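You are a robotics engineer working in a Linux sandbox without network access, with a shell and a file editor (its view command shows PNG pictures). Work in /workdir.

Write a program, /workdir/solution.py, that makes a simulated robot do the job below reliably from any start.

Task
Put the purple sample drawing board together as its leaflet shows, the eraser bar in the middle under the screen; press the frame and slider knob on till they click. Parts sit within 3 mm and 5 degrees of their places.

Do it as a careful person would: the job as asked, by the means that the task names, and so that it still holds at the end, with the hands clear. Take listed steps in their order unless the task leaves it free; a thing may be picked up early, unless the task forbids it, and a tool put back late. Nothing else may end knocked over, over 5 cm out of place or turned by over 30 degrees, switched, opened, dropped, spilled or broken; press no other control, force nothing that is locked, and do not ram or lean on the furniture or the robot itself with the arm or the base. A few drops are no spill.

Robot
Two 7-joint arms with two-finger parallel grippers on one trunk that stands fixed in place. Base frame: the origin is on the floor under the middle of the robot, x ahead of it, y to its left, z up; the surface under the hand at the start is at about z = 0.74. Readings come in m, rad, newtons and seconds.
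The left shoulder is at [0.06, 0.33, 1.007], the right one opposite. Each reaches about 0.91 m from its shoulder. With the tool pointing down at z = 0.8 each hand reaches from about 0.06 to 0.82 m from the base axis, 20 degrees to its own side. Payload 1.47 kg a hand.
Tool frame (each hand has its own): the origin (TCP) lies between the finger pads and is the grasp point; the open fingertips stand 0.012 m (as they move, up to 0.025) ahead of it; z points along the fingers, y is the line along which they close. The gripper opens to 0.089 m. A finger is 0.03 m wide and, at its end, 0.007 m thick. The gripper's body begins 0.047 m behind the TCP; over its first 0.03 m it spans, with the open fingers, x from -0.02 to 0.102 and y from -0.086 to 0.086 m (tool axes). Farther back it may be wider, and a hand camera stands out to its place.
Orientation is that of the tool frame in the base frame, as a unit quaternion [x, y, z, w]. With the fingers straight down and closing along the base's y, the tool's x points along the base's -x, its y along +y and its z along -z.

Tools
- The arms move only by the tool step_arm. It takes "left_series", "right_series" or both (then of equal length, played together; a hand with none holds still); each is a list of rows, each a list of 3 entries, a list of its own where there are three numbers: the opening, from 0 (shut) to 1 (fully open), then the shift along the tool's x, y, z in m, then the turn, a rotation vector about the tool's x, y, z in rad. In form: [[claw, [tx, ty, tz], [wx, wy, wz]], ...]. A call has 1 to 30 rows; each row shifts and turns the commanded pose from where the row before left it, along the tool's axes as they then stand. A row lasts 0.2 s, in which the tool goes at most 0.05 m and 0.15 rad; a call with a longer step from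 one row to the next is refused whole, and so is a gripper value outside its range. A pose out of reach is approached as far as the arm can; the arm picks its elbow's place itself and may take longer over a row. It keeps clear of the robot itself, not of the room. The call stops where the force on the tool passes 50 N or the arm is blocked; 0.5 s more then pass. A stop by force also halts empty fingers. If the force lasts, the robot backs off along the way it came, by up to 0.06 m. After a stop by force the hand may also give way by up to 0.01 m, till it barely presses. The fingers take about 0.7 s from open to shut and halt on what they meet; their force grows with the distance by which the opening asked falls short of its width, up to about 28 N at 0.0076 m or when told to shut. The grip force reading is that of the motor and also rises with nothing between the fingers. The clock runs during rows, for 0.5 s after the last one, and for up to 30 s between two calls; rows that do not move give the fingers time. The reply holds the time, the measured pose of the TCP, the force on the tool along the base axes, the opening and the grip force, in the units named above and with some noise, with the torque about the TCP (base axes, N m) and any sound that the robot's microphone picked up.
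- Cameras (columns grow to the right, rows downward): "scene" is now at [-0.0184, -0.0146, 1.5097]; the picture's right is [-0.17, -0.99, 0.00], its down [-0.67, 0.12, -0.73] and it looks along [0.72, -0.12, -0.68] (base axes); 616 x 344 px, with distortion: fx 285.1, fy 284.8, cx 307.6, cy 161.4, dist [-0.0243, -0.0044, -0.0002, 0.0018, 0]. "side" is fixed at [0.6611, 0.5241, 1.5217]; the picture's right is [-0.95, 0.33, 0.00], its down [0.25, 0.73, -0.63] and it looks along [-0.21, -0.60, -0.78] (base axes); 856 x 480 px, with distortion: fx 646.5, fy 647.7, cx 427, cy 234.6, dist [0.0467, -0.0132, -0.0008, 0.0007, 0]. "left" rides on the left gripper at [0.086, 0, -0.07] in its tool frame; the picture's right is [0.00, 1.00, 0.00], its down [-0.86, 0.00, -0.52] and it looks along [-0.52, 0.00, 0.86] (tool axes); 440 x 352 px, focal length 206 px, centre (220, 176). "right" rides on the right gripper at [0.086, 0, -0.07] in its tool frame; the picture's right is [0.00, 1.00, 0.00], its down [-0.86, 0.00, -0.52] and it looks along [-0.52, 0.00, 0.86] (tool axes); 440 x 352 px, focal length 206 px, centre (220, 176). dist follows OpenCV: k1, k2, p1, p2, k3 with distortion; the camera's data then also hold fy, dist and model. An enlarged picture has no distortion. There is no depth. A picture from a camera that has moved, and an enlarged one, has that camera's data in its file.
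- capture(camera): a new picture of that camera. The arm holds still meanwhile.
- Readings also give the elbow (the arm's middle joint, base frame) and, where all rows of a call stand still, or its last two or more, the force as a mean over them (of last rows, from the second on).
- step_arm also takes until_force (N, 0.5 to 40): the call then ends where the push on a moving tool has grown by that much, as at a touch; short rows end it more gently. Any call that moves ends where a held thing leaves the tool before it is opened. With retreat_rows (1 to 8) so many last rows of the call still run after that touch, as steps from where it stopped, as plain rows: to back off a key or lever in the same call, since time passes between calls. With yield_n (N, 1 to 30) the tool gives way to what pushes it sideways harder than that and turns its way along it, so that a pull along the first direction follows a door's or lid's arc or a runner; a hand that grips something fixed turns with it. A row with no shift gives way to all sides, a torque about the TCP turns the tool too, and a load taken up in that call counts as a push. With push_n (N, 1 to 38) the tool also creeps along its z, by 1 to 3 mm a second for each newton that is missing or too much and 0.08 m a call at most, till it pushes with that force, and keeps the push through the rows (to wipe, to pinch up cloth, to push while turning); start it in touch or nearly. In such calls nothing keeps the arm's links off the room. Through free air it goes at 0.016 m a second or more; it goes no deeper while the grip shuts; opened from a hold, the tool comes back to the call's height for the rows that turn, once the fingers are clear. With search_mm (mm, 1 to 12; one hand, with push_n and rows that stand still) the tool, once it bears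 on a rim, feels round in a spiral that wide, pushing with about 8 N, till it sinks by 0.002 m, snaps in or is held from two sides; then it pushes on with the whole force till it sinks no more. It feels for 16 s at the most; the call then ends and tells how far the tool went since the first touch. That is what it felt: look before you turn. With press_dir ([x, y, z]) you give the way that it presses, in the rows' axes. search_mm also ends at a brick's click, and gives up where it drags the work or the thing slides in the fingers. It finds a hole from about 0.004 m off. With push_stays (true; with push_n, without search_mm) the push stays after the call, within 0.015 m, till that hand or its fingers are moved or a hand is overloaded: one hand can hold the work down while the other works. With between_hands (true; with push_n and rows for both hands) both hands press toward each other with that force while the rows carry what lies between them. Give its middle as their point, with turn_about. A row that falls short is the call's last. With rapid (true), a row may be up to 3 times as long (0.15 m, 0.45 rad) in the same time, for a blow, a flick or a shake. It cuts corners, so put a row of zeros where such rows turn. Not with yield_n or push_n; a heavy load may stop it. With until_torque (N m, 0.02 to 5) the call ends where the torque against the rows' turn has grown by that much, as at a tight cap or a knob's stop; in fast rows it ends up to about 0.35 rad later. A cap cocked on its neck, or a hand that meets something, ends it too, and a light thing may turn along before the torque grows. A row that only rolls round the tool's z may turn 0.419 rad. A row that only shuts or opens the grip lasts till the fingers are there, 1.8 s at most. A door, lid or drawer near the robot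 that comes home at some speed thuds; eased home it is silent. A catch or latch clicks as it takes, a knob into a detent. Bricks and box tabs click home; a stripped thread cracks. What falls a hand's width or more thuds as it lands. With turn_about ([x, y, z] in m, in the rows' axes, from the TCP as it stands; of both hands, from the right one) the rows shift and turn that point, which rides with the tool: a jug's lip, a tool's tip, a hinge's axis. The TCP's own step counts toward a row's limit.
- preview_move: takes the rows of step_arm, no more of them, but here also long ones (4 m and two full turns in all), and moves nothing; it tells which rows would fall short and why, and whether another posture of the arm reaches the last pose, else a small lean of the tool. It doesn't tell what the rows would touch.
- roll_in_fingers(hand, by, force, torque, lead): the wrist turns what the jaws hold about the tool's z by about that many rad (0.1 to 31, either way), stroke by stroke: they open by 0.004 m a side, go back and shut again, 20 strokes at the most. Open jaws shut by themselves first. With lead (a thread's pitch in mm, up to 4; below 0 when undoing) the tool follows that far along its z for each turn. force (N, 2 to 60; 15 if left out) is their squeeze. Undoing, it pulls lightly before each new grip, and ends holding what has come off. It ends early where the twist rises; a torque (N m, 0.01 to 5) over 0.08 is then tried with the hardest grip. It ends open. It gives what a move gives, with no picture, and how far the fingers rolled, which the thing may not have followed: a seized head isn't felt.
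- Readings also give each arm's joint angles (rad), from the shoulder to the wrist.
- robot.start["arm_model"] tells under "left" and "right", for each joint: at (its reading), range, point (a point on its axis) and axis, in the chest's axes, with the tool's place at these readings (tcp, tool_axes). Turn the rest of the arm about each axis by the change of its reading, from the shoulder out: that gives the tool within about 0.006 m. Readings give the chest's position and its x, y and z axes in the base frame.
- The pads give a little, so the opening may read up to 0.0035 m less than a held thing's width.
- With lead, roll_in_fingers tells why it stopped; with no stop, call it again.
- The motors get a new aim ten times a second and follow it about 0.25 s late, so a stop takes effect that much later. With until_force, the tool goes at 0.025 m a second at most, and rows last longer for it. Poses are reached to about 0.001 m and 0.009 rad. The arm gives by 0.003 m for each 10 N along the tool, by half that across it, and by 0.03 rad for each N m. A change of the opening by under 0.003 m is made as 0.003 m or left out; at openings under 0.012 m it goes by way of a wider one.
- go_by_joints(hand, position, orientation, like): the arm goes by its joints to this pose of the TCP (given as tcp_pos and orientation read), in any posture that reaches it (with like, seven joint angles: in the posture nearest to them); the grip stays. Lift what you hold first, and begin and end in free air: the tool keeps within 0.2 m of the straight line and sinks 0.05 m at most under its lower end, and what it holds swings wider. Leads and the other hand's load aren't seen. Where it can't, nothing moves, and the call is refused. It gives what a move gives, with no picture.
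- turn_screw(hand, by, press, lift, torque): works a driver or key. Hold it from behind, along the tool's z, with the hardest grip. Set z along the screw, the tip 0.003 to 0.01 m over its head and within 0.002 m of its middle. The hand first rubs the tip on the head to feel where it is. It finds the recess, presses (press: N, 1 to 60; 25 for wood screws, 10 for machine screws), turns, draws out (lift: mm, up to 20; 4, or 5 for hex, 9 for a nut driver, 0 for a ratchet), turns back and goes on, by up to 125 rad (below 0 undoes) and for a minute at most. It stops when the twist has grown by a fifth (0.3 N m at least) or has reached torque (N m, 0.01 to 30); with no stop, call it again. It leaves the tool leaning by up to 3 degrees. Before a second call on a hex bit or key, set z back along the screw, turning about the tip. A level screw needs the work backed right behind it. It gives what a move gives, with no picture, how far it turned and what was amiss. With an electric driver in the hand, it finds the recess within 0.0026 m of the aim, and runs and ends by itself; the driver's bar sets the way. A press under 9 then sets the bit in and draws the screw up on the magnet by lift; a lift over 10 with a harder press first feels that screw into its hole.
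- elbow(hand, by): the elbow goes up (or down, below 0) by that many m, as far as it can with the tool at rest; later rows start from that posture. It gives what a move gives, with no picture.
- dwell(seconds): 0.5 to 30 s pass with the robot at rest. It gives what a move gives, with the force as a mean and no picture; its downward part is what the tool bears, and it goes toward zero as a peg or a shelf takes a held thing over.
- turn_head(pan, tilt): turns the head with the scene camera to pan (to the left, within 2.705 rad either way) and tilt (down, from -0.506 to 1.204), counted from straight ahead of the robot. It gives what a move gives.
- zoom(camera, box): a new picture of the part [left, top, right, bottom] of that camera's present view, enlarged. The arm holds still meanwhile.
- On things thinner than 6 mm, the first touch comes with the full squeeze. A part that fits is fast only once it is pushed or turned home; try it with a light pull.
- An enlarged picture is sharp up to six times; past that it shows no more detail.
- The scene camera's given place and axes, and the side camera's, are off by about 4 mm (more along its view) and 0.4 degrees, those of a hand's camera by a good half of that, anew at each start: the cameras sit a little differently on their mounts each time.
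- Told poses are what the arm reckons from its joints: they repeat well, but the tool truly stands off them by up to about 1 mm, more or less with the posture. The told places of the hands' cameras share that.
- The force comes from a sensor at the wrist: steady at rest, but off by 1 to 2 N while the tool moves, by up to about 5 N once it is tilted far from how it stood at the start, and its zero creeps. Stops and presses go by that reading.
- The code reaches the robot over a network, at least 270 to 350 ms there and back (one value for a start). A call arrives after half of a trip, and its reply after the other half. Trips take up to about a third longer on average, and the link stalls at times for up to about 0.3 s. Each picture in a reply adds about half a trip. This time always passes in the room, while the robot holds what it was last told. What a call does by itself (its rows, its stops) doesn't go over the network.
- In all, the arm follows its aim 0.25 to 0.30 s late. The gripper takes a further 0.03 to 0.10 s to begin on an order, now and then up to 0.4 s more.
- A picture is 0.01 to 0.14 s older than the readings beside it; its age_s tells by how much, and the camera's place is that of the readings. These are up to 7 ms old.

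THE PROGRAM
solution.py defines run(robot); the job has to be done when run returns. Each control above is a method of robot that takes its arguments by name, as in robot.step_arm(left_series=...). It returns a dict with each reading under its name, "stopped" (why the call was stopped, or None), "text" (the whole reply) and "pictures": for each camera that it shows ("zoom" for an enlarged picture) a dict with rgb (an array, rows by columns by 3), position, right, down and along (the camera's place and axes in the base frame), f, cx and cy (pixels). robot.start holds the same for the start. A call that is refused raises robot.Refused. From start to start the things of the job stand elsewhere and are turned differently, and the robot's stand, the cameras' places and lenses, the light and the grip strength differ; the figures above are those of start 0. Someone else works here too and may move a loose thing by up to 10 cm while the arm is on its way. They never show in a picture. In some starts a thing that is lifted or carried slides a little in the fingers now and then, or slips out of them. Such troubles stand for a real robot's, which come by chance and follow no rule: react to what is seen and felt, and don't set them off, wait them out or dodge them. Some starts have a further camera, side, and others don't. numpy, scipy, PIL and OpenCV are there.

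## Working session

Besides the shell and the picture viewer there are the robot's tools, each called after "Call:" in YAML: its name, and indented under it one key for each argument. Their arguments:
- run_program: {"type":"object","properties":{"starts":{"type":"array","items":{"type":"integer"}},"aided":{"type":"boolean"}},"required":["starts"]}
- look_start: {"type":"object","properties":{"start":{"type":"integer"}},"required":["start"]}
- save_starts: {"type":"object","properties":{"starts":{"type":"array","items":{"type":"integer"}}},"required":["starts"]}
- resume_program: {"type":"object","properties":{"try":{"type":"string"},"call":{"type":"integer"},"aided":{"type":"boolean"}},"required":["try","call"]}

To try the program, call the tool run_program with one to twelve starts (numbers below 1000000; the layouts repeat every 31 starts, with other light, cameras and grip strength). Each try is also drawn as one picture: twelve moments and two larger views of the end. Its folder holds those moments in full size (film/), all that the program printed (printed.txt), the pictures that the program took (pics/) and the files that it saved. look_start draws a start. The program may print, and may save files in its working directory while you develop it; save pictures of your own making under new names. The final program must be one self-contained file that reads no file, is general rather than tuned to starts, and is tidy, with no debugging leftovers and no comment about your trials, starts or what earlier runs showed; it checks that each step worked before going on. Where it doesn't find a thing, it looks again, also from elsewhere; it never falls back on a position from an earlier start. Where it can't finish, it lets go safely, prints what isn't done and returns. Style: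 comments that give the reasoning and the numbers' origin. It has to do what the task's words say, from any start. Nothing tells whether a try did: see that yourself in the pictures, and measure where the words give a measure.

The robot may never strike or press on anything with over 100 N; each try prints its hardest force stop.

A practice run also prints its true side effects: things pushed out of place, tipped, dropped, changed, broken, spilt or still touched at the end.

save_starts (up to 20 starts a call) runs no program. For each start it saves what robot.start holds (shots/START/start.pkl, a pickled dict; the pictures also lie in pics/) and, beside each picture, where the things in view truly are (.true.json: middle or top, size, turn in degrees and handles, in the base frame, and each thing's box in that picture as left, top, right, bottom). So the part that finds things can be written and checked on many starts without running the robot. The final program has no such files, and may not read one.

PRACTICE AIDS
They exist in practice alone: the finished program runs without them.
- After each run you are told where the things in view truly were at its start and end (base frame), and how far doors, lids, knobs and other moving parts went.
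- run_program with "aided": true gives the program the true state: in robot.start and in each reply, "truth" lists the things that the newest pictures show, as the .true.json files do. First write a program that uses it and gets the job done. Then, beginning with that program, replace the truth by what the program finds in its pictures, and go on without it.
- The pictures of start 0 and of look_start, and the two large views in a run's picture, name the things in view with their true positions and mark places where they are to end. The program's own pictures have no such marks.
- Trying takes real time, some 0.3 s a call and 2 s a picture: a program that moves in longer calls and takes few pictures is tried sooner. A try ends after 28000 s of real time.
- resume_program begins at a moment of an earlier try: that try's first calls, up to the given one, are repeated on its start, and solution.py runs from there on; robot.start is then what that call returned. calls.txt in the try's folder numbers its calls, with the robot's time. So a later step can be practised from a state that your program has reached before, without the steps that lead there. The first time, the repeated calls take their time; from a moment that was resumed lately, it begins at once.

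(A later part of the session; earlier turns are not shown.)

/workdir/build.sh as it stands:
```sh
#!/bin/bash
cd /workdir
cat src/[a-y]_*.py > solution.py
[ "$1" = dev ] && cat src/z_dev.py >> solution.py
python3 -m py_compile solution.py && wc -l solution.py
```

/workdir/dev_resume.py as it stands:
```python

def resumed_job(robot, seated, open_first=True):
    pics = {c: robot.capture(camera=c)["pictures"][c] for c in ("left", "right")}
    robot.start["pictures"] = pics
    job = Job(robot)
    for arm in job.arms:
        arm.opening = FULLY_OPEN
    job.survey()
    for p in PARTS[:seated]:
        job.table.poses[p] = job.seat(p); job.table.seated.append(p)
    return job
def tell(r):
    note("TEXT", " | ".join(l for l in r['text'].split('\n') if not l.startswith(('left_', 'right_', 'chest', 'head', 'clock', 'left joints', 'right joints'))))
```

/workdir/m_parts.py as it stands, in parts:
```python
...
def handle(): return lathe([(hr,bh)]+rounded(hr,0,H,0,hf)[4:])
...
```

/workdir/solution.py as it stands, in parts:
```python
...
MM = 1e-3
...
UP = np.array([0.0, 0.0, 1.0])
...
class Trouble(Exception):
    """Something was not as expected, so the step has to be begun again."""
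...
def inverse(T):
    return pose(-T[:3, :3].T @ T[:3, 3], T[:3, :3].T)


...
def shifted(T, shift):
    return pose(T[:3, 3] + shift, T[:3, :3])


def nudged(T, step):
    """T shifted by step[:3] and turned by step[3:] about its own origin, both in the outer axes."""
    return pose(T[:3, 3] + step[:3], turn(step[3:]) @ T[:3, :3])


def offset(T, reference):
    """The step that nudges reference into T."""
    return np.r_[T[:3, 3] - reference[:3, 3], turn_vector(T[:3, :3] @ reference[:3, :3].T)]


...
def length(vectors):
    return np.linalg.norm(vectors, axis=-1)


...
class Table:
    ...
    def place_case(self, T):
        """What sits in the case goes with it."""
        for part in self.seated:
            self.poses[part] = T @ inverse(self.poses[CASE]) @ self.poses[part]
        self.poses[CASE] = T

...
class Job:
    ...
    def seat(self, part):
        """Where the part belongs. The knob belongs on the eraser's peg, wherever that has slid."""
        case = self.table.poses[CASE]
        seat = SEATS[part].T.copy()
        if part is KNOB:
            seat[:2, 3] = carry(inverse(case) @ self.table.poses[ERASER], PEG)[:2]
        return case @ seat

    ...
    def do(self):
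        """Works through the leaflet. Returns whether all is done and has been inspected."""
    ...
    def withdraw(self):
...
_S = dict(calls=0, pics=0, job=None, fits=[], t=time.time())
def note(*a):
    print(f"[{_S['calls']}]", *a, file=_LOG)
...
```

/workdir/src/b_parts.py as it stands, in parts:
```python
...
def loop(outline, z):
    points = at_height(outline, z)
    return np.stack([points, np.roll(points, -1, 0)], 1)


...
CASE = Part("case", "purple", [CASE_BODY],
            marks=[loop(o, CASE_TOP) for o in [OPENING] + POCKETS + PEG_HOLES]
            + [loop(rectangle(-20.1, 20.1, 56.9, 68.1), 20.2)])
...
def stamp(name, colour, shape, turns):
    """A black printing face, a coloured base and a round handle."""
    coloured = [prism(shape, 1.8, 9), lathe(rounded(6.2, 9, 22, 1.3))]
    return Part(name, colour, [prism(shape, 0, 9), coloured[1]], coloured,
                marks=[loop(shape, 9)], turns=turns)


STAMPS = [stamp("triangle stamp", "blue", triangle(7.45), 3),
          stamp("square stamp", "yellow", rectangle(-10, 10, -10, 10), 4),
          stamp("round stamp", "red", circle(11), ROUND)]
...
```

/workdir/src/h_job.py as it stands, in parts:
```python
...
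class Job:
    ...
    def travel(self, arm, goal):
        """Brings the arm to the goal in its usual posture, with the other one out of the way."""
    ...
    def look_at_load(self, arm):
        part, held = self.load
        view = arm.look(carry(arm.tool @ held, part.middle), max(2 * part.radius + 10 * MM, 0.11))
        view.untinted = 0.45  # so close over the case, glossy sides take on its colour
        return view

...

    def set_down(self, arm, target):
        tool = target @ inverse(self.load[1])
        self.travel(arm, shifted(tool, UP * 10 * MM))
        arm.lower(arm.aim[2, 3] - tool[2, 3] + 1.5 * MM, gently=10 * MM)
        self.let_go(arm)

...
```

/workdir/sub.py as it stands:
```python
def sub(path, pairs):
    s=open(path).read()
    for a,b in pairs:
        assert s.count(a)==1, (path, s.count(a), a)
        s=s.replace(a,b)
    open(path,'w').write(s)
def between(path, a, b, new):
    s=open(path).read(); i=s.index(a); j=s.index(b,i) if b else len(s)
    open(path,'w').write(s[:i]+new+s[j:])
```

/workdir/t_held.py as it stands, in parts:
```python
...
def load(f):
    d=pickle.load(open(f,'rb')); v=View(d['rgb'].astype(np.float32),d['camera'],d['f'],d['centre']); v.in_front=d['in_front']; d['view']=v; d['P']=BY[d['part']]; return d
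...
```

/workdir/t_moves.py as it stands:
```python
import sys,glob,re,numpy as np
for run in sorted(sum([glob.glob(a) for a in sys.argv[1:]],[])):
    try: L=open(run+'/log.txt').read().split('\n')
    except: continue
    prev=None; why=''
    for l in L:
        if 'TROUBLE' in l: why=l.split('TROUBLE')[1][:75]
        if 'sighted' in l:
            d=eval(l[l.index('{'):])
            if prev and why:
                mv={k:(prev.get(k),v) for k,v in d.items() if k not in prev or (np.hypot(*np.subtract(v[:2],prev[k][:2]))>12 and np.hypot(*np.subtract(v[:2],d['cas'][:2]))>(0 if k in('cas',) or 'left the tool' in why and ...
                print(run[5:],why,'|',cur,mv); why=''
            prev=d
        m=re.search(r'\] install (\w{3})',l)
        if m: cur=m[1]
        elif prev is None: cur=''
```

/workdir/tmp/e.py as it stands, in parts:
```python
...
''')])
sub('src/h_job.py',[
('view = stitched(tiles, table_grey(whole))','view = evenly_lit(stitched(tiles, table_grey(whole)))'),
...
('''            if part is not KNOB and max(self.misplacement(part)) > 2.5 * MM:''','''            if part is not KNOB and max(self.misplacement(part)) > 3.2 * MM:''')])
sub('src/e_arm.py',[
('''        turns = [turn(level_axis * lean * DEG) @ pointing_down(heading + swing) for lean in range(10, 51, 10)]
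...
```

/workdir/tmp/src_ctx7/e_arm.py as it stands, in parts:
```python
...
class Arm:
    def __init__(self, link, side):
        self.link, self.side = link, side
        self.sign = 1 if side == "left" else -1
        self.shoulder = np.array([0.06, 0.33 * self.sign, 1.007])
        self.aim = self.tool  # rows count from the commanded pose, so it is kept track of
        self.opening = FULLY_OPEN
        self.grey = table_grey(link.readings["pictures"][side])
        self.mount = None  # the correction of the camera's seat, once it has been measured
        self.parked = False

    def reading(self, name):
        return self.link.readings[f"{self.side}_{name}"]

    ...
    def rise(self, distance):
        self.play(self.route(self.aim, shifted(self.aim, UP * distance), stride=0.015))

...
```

```bash
cd /workdir; python summ.py runs/037_start{147,137,146,152,148}; grep -B8 -A1 "no grip" runs/037_start147/log.txt | cut -c1-330
cat > exp.py <<'EOF'


def run(robot):
    try:
        job = resumed_job(robot, 5)
        print(job.do())
        job.withdraw()
    except Exception: note(traceback.format_exc()); raise
    finally: note('mounts', [None if a.mount is None else offset(a.mount, np.eye(4)) * 1e3 for a in _S['job'].arms])
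EOF
./build.sh dev; cat dev_resume.py exp.py >> solution.py
```

```text
037_start147:
  [19]eraser rh1p0c0.3 v0.4 (0.4,-0.4)
  [75]screen lh0p0c1.4 v5.7 (0.5,-0.6)
  [119]triang rh0p8c1.9 v0.5 plan none [160]!grasp no grip reaches it
  [167]triang (0.8,-0.1)
  [175]square rh0p0c0.5 v-0.1 (0.5,-0.7)
  [217]round rh0p8c0.9 v-0.4 (0.1,-1.1)
  [251]frame rh3p0c0.1 v1.2 (0.4,1.4) rh0p0c0.0 *snap@21.2 (0.2,0.1)
  [315]knob lh0p8c1.8 v1.2 (0.1,1.6) lh0p0c0.0 *snap@17.6 (0.4,0.3)
  [380]stylus lh0p0c2.8 v3.4 (0.7,0.5) inspect (0.8,-1.3) (0.3,-0.6) (0.3,-1.0) slider 0.6
  calls 443 real 727
037_start137:
  [19]eraser lh0p0c1.7 [59]!insert row 4 (left hand): SLIP
  [70]eraser (8.4,3.7) rh1p0c0.0 v-0.5 (0.5,-0.4)
  [117]screen lh0p0c1.4 [137]!go row 6 (left hand): SLIP
  [148]screen lh0p0c1.7 v5.5 (0.6,-0.4)
  [193]triang lh0p0c0.0 v5.8 v5.6 S0.2 (0.2,0.3)
  [242]square lh0p0c0.0 v-0.3 (0.5,-0.6)
  [281]round rh0p0c0.3 v-0.6 (0.3,-1.8)
  [328]frame rh2p0c0.1 v1.6 (0.2,1.4) rh0p0c0.0 *snap@19.5 (0.1,0.2)
  [390]knob rh0p-16c1.1 v0.8 (0.8,1.4) rh0p0c0.0 *snap@15.8 (0.6,-0.1)
  [457]stylus lh0p0c2.5 v3.7 (0.7,0.1) inspect (0.2,-0.5) (0.4,-0.9) (0.4,-1.3) slider 0.7
  calls 531 real 909
037_start146:
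  [19]eraser lh1p0c0.9 [36]!go row 4 (left hand): SLIP
  [47]eraser lh0p63c8.7> lh1p0c0.3 v-0.3 (0.6,-0.3)
  [117]screen lh0p0c1.5 v5.9 (0.3,-0.4)
  [152]triang rh0p0c0.0 v0.4 (0.3,0.4)
  [202]square rh0p16c2.1 v0.0 (0.5,-0.5)
  [237]round rh0p32c2.6 v-0.1 (0.4,-1.1)
  [276]frame lh2p0c0.5 v1.4 (0.2,1.4) lh0p0c0.0 *snap@20.4 (0.1,0.1)
  [344]knob rh0p0c0.8 [371]!go row 6 (right hand): SLIP
  [382]knob rh0p0c0.8 v1.1 (0.4,1.3) rh0p0c0.0 *snap@14.1 (0.5,0.1)
  [450]stylus lh0p0c4.2 v2.8 (1.0,1.4) inspect (0.5,-0.6) (0.5,-0.5) (0.4,-0.9) slider 0.6
  calls 519 real 903
037_start152:
  [21]eraser lh1p0c0.8 v2.8 (0.4,-0.3)
  [58]screen lh0p0c2.6 [74]!go row 5 (left hand): SLIP
  [85]screen lh0p0c5.4 v2.5 (0.6,-0.2)
  [135]triang lh0p24c2.3 v1.0 (0.5,-0.6)
  [170]square lh0p8c1.1 v-0.1 (0.5,-0.4)
  [207]round lh0p32c2.8 v0.1 (0.2,-0.8)
  [252]frame rh4p0c1.0 [281]!insert row 1 (right hand): SLIP
  [292]frame rh4p0c1.1 v1.7 (0.4,1.6) rh0p16c1.0 *snap@20.3 (0.1,0.1)
  [356]knob lh0p0c0.8 v5.8 v1.0 (0.8,1.8) lh0p0c0.0 *snap@15.9 (0.4,0.4)
  [435]stylus lh0p16c5.2 v2.8 (0.5,0.6) inspect (0.5,1.4) (0.4,-0.7) (0.2,-1.0) slider 0.2
  calls 503 real 871
037_start148:
  [19]eraser lh1p0c0.0 v1.8 (0.4,-0.3)
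  [64]screen lh0p0c1.4 v2.5 (0.1,-0.4)
  [106]triang rh0p8c1.2 v0.3 (0.9,-0.8)
  [154]square lh0p0c0.0 v4.9 v4.8 S-0.5 (0.4,-0.6)
  [203]round lh0p0c0.0 v4.5 (0.3,-1.2)
  [237]frame rh2p0c0.0 v1.2 (0.4,1.4) rh0p0c0.0 *snap@21.8 (0.2,0.1)
  [304]knob lh0p8c1.4 v1.2 (0.5,1.5) lh0p0c0.0 *snap@15.2 (0.4,0.1)
  [371]stylus lh0p0c2.5 v3.6 (0.7,0.0) inspect (0.6,-1.2) (0.5,-0.9) (0.2,-1.2) slider 0.2
  calls 443 real 761
[148]     r {'until_force': 4} F [-0.3, 0.0, 1.7] gap 0.0124 z 0.7906 
[148] down: missing 0.5
[152] locate right triangle stamp t=253
[160]     fit 157 case [0.91] 606 d [-0.   -0.16  0.11  0.    0.    0.38] z -0.0 tilt 0.0
[160]     fit 157 triangle stamp [0.78 0.77 0.76 0.77 0.79 0.67 0.82 0.8  0.82 0.91 0.88 0.8  0.88 0.85 0.77] 149 d [  -1.79    0.7    14.84  -88.51 -155.21    2.04] z 27.7 tilt 178.2
[160] aside 26.48 above 15.07
[160]   plan none
[160] grasp triangle stamp  t=263
[160] TROUBLE grasp no grip reaches it
[160] recover t=263
1906 solution.py
```

Call:
resume_program:
  try: "036_start137"
  call: 252

```text
start 137: the program ran to its end; ended at 831 s after 250 calls; force stops 0; side effects: none; picture: runs/038_start137/film.png
truly, at the start (base frame, m): drawing board case middle [0.508, -0.01, 0.75], turned 149.0 degrees; eraser bar middle [0.613, 0.177, 0.766], turned 162.0 degrees; screen panel middle [0.693, 0.222, 0.76], turned -88.0 degrees; round shape stamp middle [0.681, -0.066, 0.751], turned -35.0 degrees; square shape stamp middle [0.71, 0.117, 0.751], turned 137.0 degrees; triangle shape stamp middle [0.49, 0.328, 0.751], turned -27.0 degrees; drawing stylus middle [0.531, 0.217, 0.761], turned -88.0 degrees; screen frame middle [0.564, -0.308, 0.748], turned 79.0 degrees; slider knob middle [0.642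, -0.184, 0.747], turned 143.0 degrees; parts rest middle [0.623, 0.22, 0.75], turned -88.0 degrees; capital a sign letter middle [0.575, 0.395, 0.765], turned 170.0 degrees; capital h sign letter middle [0.66, 0.37, 0.765], turned -82.0 degrees; capital h sign letter middle [0.56, 0.48, 0.765], turned -78.0 degrees; capital b sign letter middle [0.645, 0.445, 0.765], turned -110.0 degrees; capital p sign letter middle [0.73, 0.435, 0.765], turned -165.0 degrees; capital t sign letter middle [0.555, 0.57, 0.765], turned -125.0 degrees
truly, at the end (base frame, m): drawing board case middle [0.511, -0.011, 0.75], turned 149.0 degrees; eraser bar middle [0.516, 0.0, 0.757], turned 149.0 degrees; screen panel middle [0.506, -0.018, 0.756], turned -31.0 degrees; round shape stamp middle [0.611, -0.029, 0.764], turned 39.0 degrees; square shape stamp middle [0.593, -0.059, 0.764], turned 59.0 degrees; triangle shape stamp middle [0.58, -0.089, 0.764], turned -91.0 degrees; drawing stylus middle [0.428, 0.04, 0.76], turned -121.0 degrees; screen frame middle [0.507, -0.018, 0.761], turned -31.0 degrees; slider knob middle [0.536, 0.034, 0.769], turned 162.0 degrees; pink birthday box left front ear middle [0.318, -0.603, 0.741], turned to -0.0 degrees (shut 90.0, open 0.0); pink birthday box left side middle [0.411, -0.603, 0.741], turned to -0.0 degrees (shut 90.0, open 0.0); ring case middle [0.44, -0.495, 0.753], turned -80.0 degrees; pink birthday box front wall middle [0.318, -0.71, 0.741], turned to -0.0 degrees (shut 90.0, open 0.0); pink birthday box wall top middle [0.289, -0.71, 0.741], turned to -0.0 degrees (shut 90.0, open 0.0); pink birthday box inner wall middle [0.261, -0.71, 0.741], turned to -0.0 degrees (shut 90.0, open 0.0); pink birthday box middle [0.411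, -0.71, 0.741], turned -90.0 degrees
truly, parts that move: pink birthday box left front ear turns from 90 (shut) to 0 (open) degrees: -0 at the start, -0 to -0 on the way, -0 at the end; pink birthday box left side turns from 90 (shut) to 0 (open) degrees: -0 at the start, -0 to -0 on the way, -0 at the end; pink birthday box front wall turns from 90 (shut) to 0 (open) degrees: -0 at the start, -0 to -0 on the way, -0 at the end; pink birthday box wall top turns from 90 (shut) to 0 (open) degrees: -0 at the start, -0 to -0 on the way, -0 at the end; pink birthday box inner wall turns from 90 (shut) to 0 (open) degrees: -0 at the start, -0 to -0 on the way, -0 at the end; pink birthday box left back ear turns from 90 (shut) to 0 (open) degrees: 0 at the start, 0 to 0 on the way, 0 at the end; pink birthday box left lid wing turns from 90 (shut) to 0 (open) degrees: 0 at the start, 0 to 0 on the way, 0 at the end
True
```

```bash
cd /workdir && python - <<'EOF'
from sub import *
sub('src/b_parts.py',[('''    """A black printing face, a coloured base and a round handle."""''','''    """A black printing face, a coloured base and a round handle, on which it can't stand."""'''),
("marks=[loop(shape, 9)], turns=turns)","marks=[loop(shape, 9)], turns=turns, tilts=(0, 140))")])
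EOF
cat > exp.py <<'EOF'


def run(robot):
    try:
        job = resumed_job(robot, 3)
        orig = Job.insert; state = dict(n=0)
        def insert(self, part, plan):
            state['n'] += 1
            if state['n'] == 1:
                old = self.seat(part)
                self.table.place_case(nudged(self.table.poses[CASE], np.array([0.04, -0.06, 0, 0, 0, 0.3])))
                plan = plan._replace(target=self.seat(part) @ inverse(old) @ plan.target)
            return orig(self, part, plan)
        Job.insert = insert
        ins = Job.install
        def install(self, part):
            if part is STAMPS[2]:
                global TRIES
                TRIES = 2
                def align(self, *a): raise Trouble("injected")
                Job.align = align
            return ins(self, part)
        Job.install = install
        print(job.do())
        job.withdraw()
    except Exception: note(traceback.format_exc()); raise
    finally: note('mounts', [None if a.mount is None else offset(a.mount, np.eye(4)) * 1e3 for a in _S['job'].arms])
EOF
./build.sh dev; cat dev_resume.py exp.py >> solution.py; grep -n "install square" runs/037_start149/log.txt; python t_moves.py 'runs/024_start49' 'runs/03[67]_*' | cut -c1-220
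```

```text
1906 solution.py
92:[149] install square stamp t=262
024_start49  insert it is not in the fingers as it was | squ {'squ': ((500, 242, 10, 0), (390, 149, 10, 0))}
024_start49  grasp the fingers did not close on it | rou {'rou': ((822, 367, 10, 0), (912, 403, 10, 0))}
024_start49  grasp no grip reaches it | rou {}
024_start49  grasp no grip reaches it | rou {}
024_start49  grasp no grip reaches it | rou {}
024_start49  grasp no grip reaches it | rou {}
036_start132  go stopped in row 14 (left hand): the held thing left the tool; the comman | scr {'scr': ((719, 163, 19, 0), (497, -29, 8, 0))}
036_start134  grasp it is no longer where it was | fra {'fra': ((644, -320, 7, 0), (613, -363, 7, 0))}
036_start136  grasp it is no longer where it was | fra {'fra': ((590, -318, 8, 0), (670, -261, 8, 0))}
036_start136  grasp the fingers met something on the way down | sty {}
036_start137  go stopped in row 14 (right hand): the held thing left the tool; the comma | fra {'fra': ((565, -309, 8, 0), (503, -91, 26, 17))}
036_start137  measure_case the case is not where it was | fra {}
036_start137  measure_case the case is not where it was | fra {}
036_start137  measure_case the case is not where it was | fra {}
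036_start137  measure_case the case is not where it was | fra {}
036_start138  locate it can't be made out clearly | tri {}
036_start139  go stopped in row 7 (right hand): the held thing left the tool; the comman | fra {'fra': ((544, -222, 7, 0), (577, -88, 22, 0))}
037_start137  insert stopped in row 4 (left hand): the held thing left the tool; the com | era {'era': ((617, 170, 12, 0), (516, -2, 17, 0))}
037_start137  go stopped in row 6 (left hand): the held thing left the tool; the command | scr {'scr': ((692, 222, 19, 0), (602, 128, 19, 0))}
037_start143  grasp it is no longer where it was | era {'era': ((577, 170, 11, 0), (509, 193, 11, 0))}
037_start144  grasp it is no longer where it was | squ {'squ': ((448, 288, 10, 0), (457, 366, 10, 0))}
037_start145  grasp it is no longer where it was | rou {'rou': ((757, 211, 10, 0), (726, 163, 10, 0))}
037_start146  go stopped in row 4 (left hand): the held thing left the tool; the command | era {'era': ((497, 361, 11, 0), (482, 313, 45, 84))}
037_start146  go stopped in row 6 (right hand): the held thing left the tool; the comman | kno {'kno': ((620, -255, 7, 0), (617, -122, 7, 0))}
037_start147  grasp no grip reaches it | tri {}
037_start151  go stopped in row 7 (left hand): the held thing left the tool; the command | scr {'scr': ((766, 362, 3, 0), (668, 265, 34, 12))}
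037_start152  go stopped in row 5 (left hand): the held thing left the tool; the command | scr {'scr': ((746, 293, 19, 0), (726, 200, 18, 7))}
037_start152  insert stopped in row 1 (right hand): the held thing left the tool; the co | fra {}
```

Call:
resume_program:
  try: "037_start149"
  call: 149

```text
start 149: the program ran to its end; ended at 384 s after 74 calls; force stops 3, the hardest at 53 N; side effects: none; picture: runs/039_start149/film.png
truly, at the start (base frame, m): drawing board case middle [0.553, -0.063, 0.75], turned 167.0 degrees; eraser bar middle [0.514, 0.181, 0.752], turned 178.0 degrees; screen panel middle [0.764, 0.184, 0.76], turned -97.0 degrees; round shape stamp middle [0.746, -0.04, 0.751], turned -104.0 degrees; square shape stamp middle [0.718, -0.173, 0.751], turned 4.0 degrees; triangle shape stamp middle [0.723, -0.095, 0.751], turned -164.0 degrees; drawing stylus middle [0.604, 0.204, 0.761], turned -97.0 degrees; screen frame middle [0.755, -0.321, 0.748], turned -96.0 degrees; slider knob middle [0.709, 0.084, 0.747], turned 18.0 degrees; capital a sign letter middle [0.625, 0.345, 0.765], turned 170.0 degrees; capital h sign letter middle [0.61, 0.43, 0.765], turned -78.0 degrees; capital h sign letter middle [0.71, 0.32, 0.765], turned -82.0 degrees; capital b sign letter middle [0.695, 0.395, 0.765], turned -110.0 degrees; parts rest middle [0.695, 0.192, 0.75], turned -97.0 degrees; capital t sign letter middle [0.605, 0.52, 0.765], turned -125.0 degrees; ring case middle [0.49, -0.545, 0.753], turned -80.0 degrees
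truly, at the end (base frame, m): drawing board case middle [0.555, -0.062, 0.75], turned 166.0 degrees; eraser bar middle [0.558, -0.049, 0.757], turned 166.0 degrees; screen panel middle [0.554, -0.07, 0.756], turned 166.0 degrees; round shape stamp middle [0.746, -0.04, 0.751], turned -104.0 degrees; square shape stamp middle [0.513, 0.0, 0.771], turned 4.0 degrees; triangle shape stamp middle [0.64, -0.121, 0.764], turned 167.0 degrees; drawing stylus middle [0.604, 0.204, 0.761], turned -97.0 degrees; screen frame middle [0.755, -0.321, 0.748], turned -96.0 degrees; slider knob middle [0.709, 0.084, 0.747], turned 18.0 degrees; pink birthday box left front ear middle [0.368, -0.653, 0.741], turned to -0.0 degrees (shut 90.0, open 0.0); ring case middle [0.49, -0.545, 0.753], turned -80.0 degrees; pink birthday box left side middle [0.461, -0.653, 0.741], turned to -0.0 degrees (shut 90.0, open 0.0); pink birthday box wall top middle [0.339, -0.76, 0.741], turned to -0.0 degrees (shut 90.0, open 0.0); pink birthday box inner wall middle [0.311, -0.76, 0.741], turned to -0.0 degrees (shut 90.0, open 0.0); pink birthday box front wall middle [0.368, -0.76, 0.741], turned to -0.0 degrees (shut 90.0, open 0.0); pink birthday box middle [0.461, -0.76, 0.741], turned -90.0 degrees
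truly, parts that move: pink birthday box left front ear turns from 90 (shut) to 0 (open) degrees: -0 at the start, -0 to -0 on the way, -0 at the end; pink birthday box left side turns from 90 (shut) to 0 (open) degrees: -0 at the start, -0 to -0 on the way, -0 at the end; pink birthday box wall top turns from 90 (shut) to 0 (open) degrees: -0 at the start, -0 to -0 on the way, -0 at the end; pink birthday box inner wall turns from 90 (shut) to 0 (open) degrees: -0 at the start, -0 to -0 on the way, -0 at the end; pink birthday box front wall turns from 90 (shut) to 0 (open) degrees: -0 at the start, -0 to -0 on the way, -0 at the end
square stamp: the case is not where it was
square stamp: the right arm fell short by 8 mm
square stamp: stopped in row 1 (right hand): the force on the tool passed its limit at 50 N (the readings are from after the stop); the commanded pose is now the measured one
square stamp: the right arm fell short by 9 mm
square stamp: stopped in row 1 (right hand): the force on the tool passed its limit at 52 N (the readings are from after the stop); the commanded pose is now the measured one
square stamp: the right arm fell short by 9 mm
False
```

```bash
cd /workdir && python summ.py runs/039_start149; grep -E "TROUBLE|survey|recover|set_down|measure_case|sighted" runs/039_start149/log.txt | cut -c1-200; grep -E "TROUBLE|survey" runs/024_start49/log.txt | cut -c1-120 | head
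```

```text
039_start149:
  [26]square rh0p0c0.0 [48]!refit_case the case is not where it was [54]!go the right arm fell short by 8 mm [55]!go row 1 (right hand): the force on the tool passed its limit at 50 N  [59]!go the right arm fell short by 9 mm [60]!go row 1 (right hand): the force on the tool passed its limit at 52 N  [64]!go the right arm fell short by 9 mm [65]!go row 1 (right hand): the force on the tool passed its limit at 53 N 
  calls 72 real -1.42])]
[0] survey t=262
[8]   sighted {'cas': (553, -64, 9, 0), 'scr': (556, -72, 8, 0), 'tri': (651, -117, 10, 0), 'squ': (718, -173, 10, 0), 'rou': (744, -39, 10, 0), 'fra': (758, -322, 8, 0), 'kno': (707, 83, 7, 0), 'sty'
[8] measure_case right t=270
[19]   sighted {'cas': (554, -63, 10, 0), 'scr': (556, -71, 8, 0), 'tri': (632, -113, 30, 0), 'squ': (718, -172, 10, 0), 'rou': (744, -38, 10, 0), 'fra': (758, -321, 8, 0), 'kno': (707, 84, 7, 0), 'st
[19] recover t=298
[19] survey t=298
[26]   sighted {'cas': (554, -63, 10, 0), 'scr': (552, -71, 15, 0), 'tri': (639, -121, 24, 0), 'era': (556, -50, 17, 0), 'squ': (718, -172, 10, 0), 'rou': (744, -38, 10, 0), 'fra': (758, -321, 8, 0), 
[48] TROUBLE refit_case the case is not where it was
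[48] recover t=348
[48] set_down right  t=348
[54] TROUBLE go the right arm fell short by 8 mm
[54] recover t=357
[54] set_down right  t=357
[55] TROUBLE go stopped in row 1 (right hand): the force on the tool passed its limit at 50 N (the readings are from after the stop); the commanded pose is now the measured one
[55] recover t=358
[55] set_down right  t=358
[59] TROUBLE go the right arm fell short by 9 mm
[59] recover t=363
[59] set_down right  t=363
[60] TROUBLE go stopped in row 1 (right hand): the force on the tool passed its limit at 52 N (the readings are from after the stop); the commanded pose is now the measured one
[60] recover t=365
[60] set_down right  t=365
[64] TROUBLE go the right arm fell short by 9 mm
[64] recover t=370
[64] set_down right  t=370
[65] TROUBLE go stopped in row 1 (right hand): the force on the tool passed its limit at 53 N (the readings are from after the stop); the commanded pose is now the measured one
[0] survey t=0
[177] TROUBLE insert it is not in the fingers as it was
[185] survey t=272
[250] TROUBLE grasp the fingers did not close on it
[253] survey t=377
[268] TROUBLE grasp no grip reaches it
[268] survey t=399
[283] TROUBLE grasp no grip reaches it
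[283] survey t=427
[298] TROUBLE grasp no grip reaches it
```

```bash
cd /workdir && python - <<'EOF'
from sub import *
sub('src/e_arm.py',[('''            self.aim = self.tool
        self.aim = goal if''','''            self.aim = self.tool
            if length(self.reading("contact_force")) > 15:  # three times the reading's greatest error
                raise Trouble(f"the {self.side} hand met something")
        self.aim = goal if''')])
sub('src/h_job.py',[('''    def set_down(self, arm, target):
        tool = target @ inverse(self.load[1])
        self.travel(arm, shifted(tool, UP * 10 * MM))
''','''    def set_down(self, arm, target):
        """Feels its way down from above the height of the case and its parts, which may have been moved."""
        tool = target @ inverse(self.load[1])
        self.travel(arm, shifted(tool, UP * 40 * MM))
'''),
('''                part, held = self.load
                spot = Planner''','''                part, held = self.load
                arm.rise(20 * MM)
                spot = Planner''')])
EOF
./build.sh dev; cat dev_resume.py exp.py >> solution.py
```

```text
1910 solution.py
```

Call:
resume_program:
  try: "037_start149"
  call: 149

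```text
start 149: the program ran to its end; ended at 583 s after 167 calls; force stops 0; side effects: none; picture: runs/040_start149/film.png
truly, at the start (base frame, m): drawing board case middle [0.553, -0.063, 0.75], turned 167.0 degrees; eraser bar middle [0.514, 0.181, 0.752], turned 178.0 degrees; screen panel middle [0.764, 0.184, 0.76], turned -97.0 degrees; round shape stamp middle [0.746, -0.04, 0.751], turned -104.0 degrees; square shape stamp middle [0.718, -0.173, 0.751], turned 4.0 degrees; triangle shape stamp middle [0.723, -0.095, 0.751], turned -164.0 degrees; drawing stylus middle [0.604, 0.204, 0.761], turned -97.0 degrees; screen frame middle [0.755, -0.321, 0.748], turned -96.0 degrees; slider knob middle [0.709, 0.084, 0.747], turned 18.0 degrees; capital a sign letter middle [0.625, 0.345, 0.765], turned 170.0 degrees; capital h sign letter middle [0.61, 0.43, 0.765], turned -78.0 degrees; capital h sign letter middle [0.71, 0.32, 0.765], turned -82.0 degrees; capital b sign letter middle [0.695, 0.395, 0.765], turned -110.0 degrees; parts rest middle [0.695, 0.192, 0.75], turned -97.0 degrees; capital t sign letter middle [0.605, 0.52, 0.765], turned -125.0 degrees; ring case middle [0.49, -0.545, 0.753], turned -80.0 degrees
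truly, at the end (base frame, m): drawing board case middle [0.554, -0.063, 0.75], turned 167.0 degrees; eraser bar middle [0.557, -0.05, 0.757], turned 166.0 degrees; screen panel middle [0.552, -0.071, 0.756], turned 167.0 degrees; round shape stamp middle [0.746, -0.04, 0.751], turned -104.0 degrees; square shape stamp middle [0.539, -0.022, 0.755], turned -79.0 degrees; triangle shape stamp middle [0.639, -0.121, 0.764], turned 167.0 degrees; drawing stylus middle [0.604, 0.204, 0.761], turned -97.0 degrees; screen frame middle [0.755, -0.321, 0.748], turned -96.0 degrees; slider knob middle [0.709, 0.084, 0.747], turned 18.0 degrees; pink birthday box left front ear middle [0.368, -0.653, 0.741], turned to -0.0 degrees (shut 90.0, open 0.0); ring case middle [0.49, -0.545, 0.753], turned -80.0 degrees; pink birthday box left side middle [0.461, -0.653, 0.741], turned to -0.0 degrees (shut 90.0, open 0.0); pink birthday box wall top middle [0.339, -0.76, 0.741], turned to -0.0 degrees (shut 90.0, open 0.0); pink birthday box inner wall middle [0.311, -0.76, 0.741], turned to -0.0 degrees (shut 90.0, open 0.0); pink birthday box front wall middle [0.368, -0.76, 0.741], turned to -0.0 degrees (shut 90.0, open 0.0); pink birthday box middle [0.461, -0.76, 0.741], turned -90.0 degrees
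truly, parts that move: pink birthday box left front ear turns from 90 (shut) to 0 (open) degrees: -0 at the start, -0 to -0 on the way, -0 at the end; pink birthday box left side turns from 90 (shut) to 0 (open) degrees: -0 at the start, -0 to -0 on the way, -0 at the end; pink birthday box left back ear turns from 90 (shut) to 0 (open) degrees: 0 at the start, 0 to 0 on the way, 0 at the end; pink birthday box wall top turns from 90 (shut) to 0 (open) degrees: -0 at the start, -0 to -0 on the way, -0 at the end; pink birthday box inner wall turns from 90 (shut) to 0 (open) degrees: -0 at the start, -0 to -0 on the way, -0 at the end; pink birthday box front wall turns from 90 (shut) to 0 (open) degrees: -0 at the start, -0 to -0 on the way, -0 at the end
square stamp: the case is not where it was
square stamp: it can't be made out clearly
square stamp: it can't be made out clearly
square stamp: no grip reaches it
square stamp: no grip reaches it
square stamp: no grip reaches it
False
```

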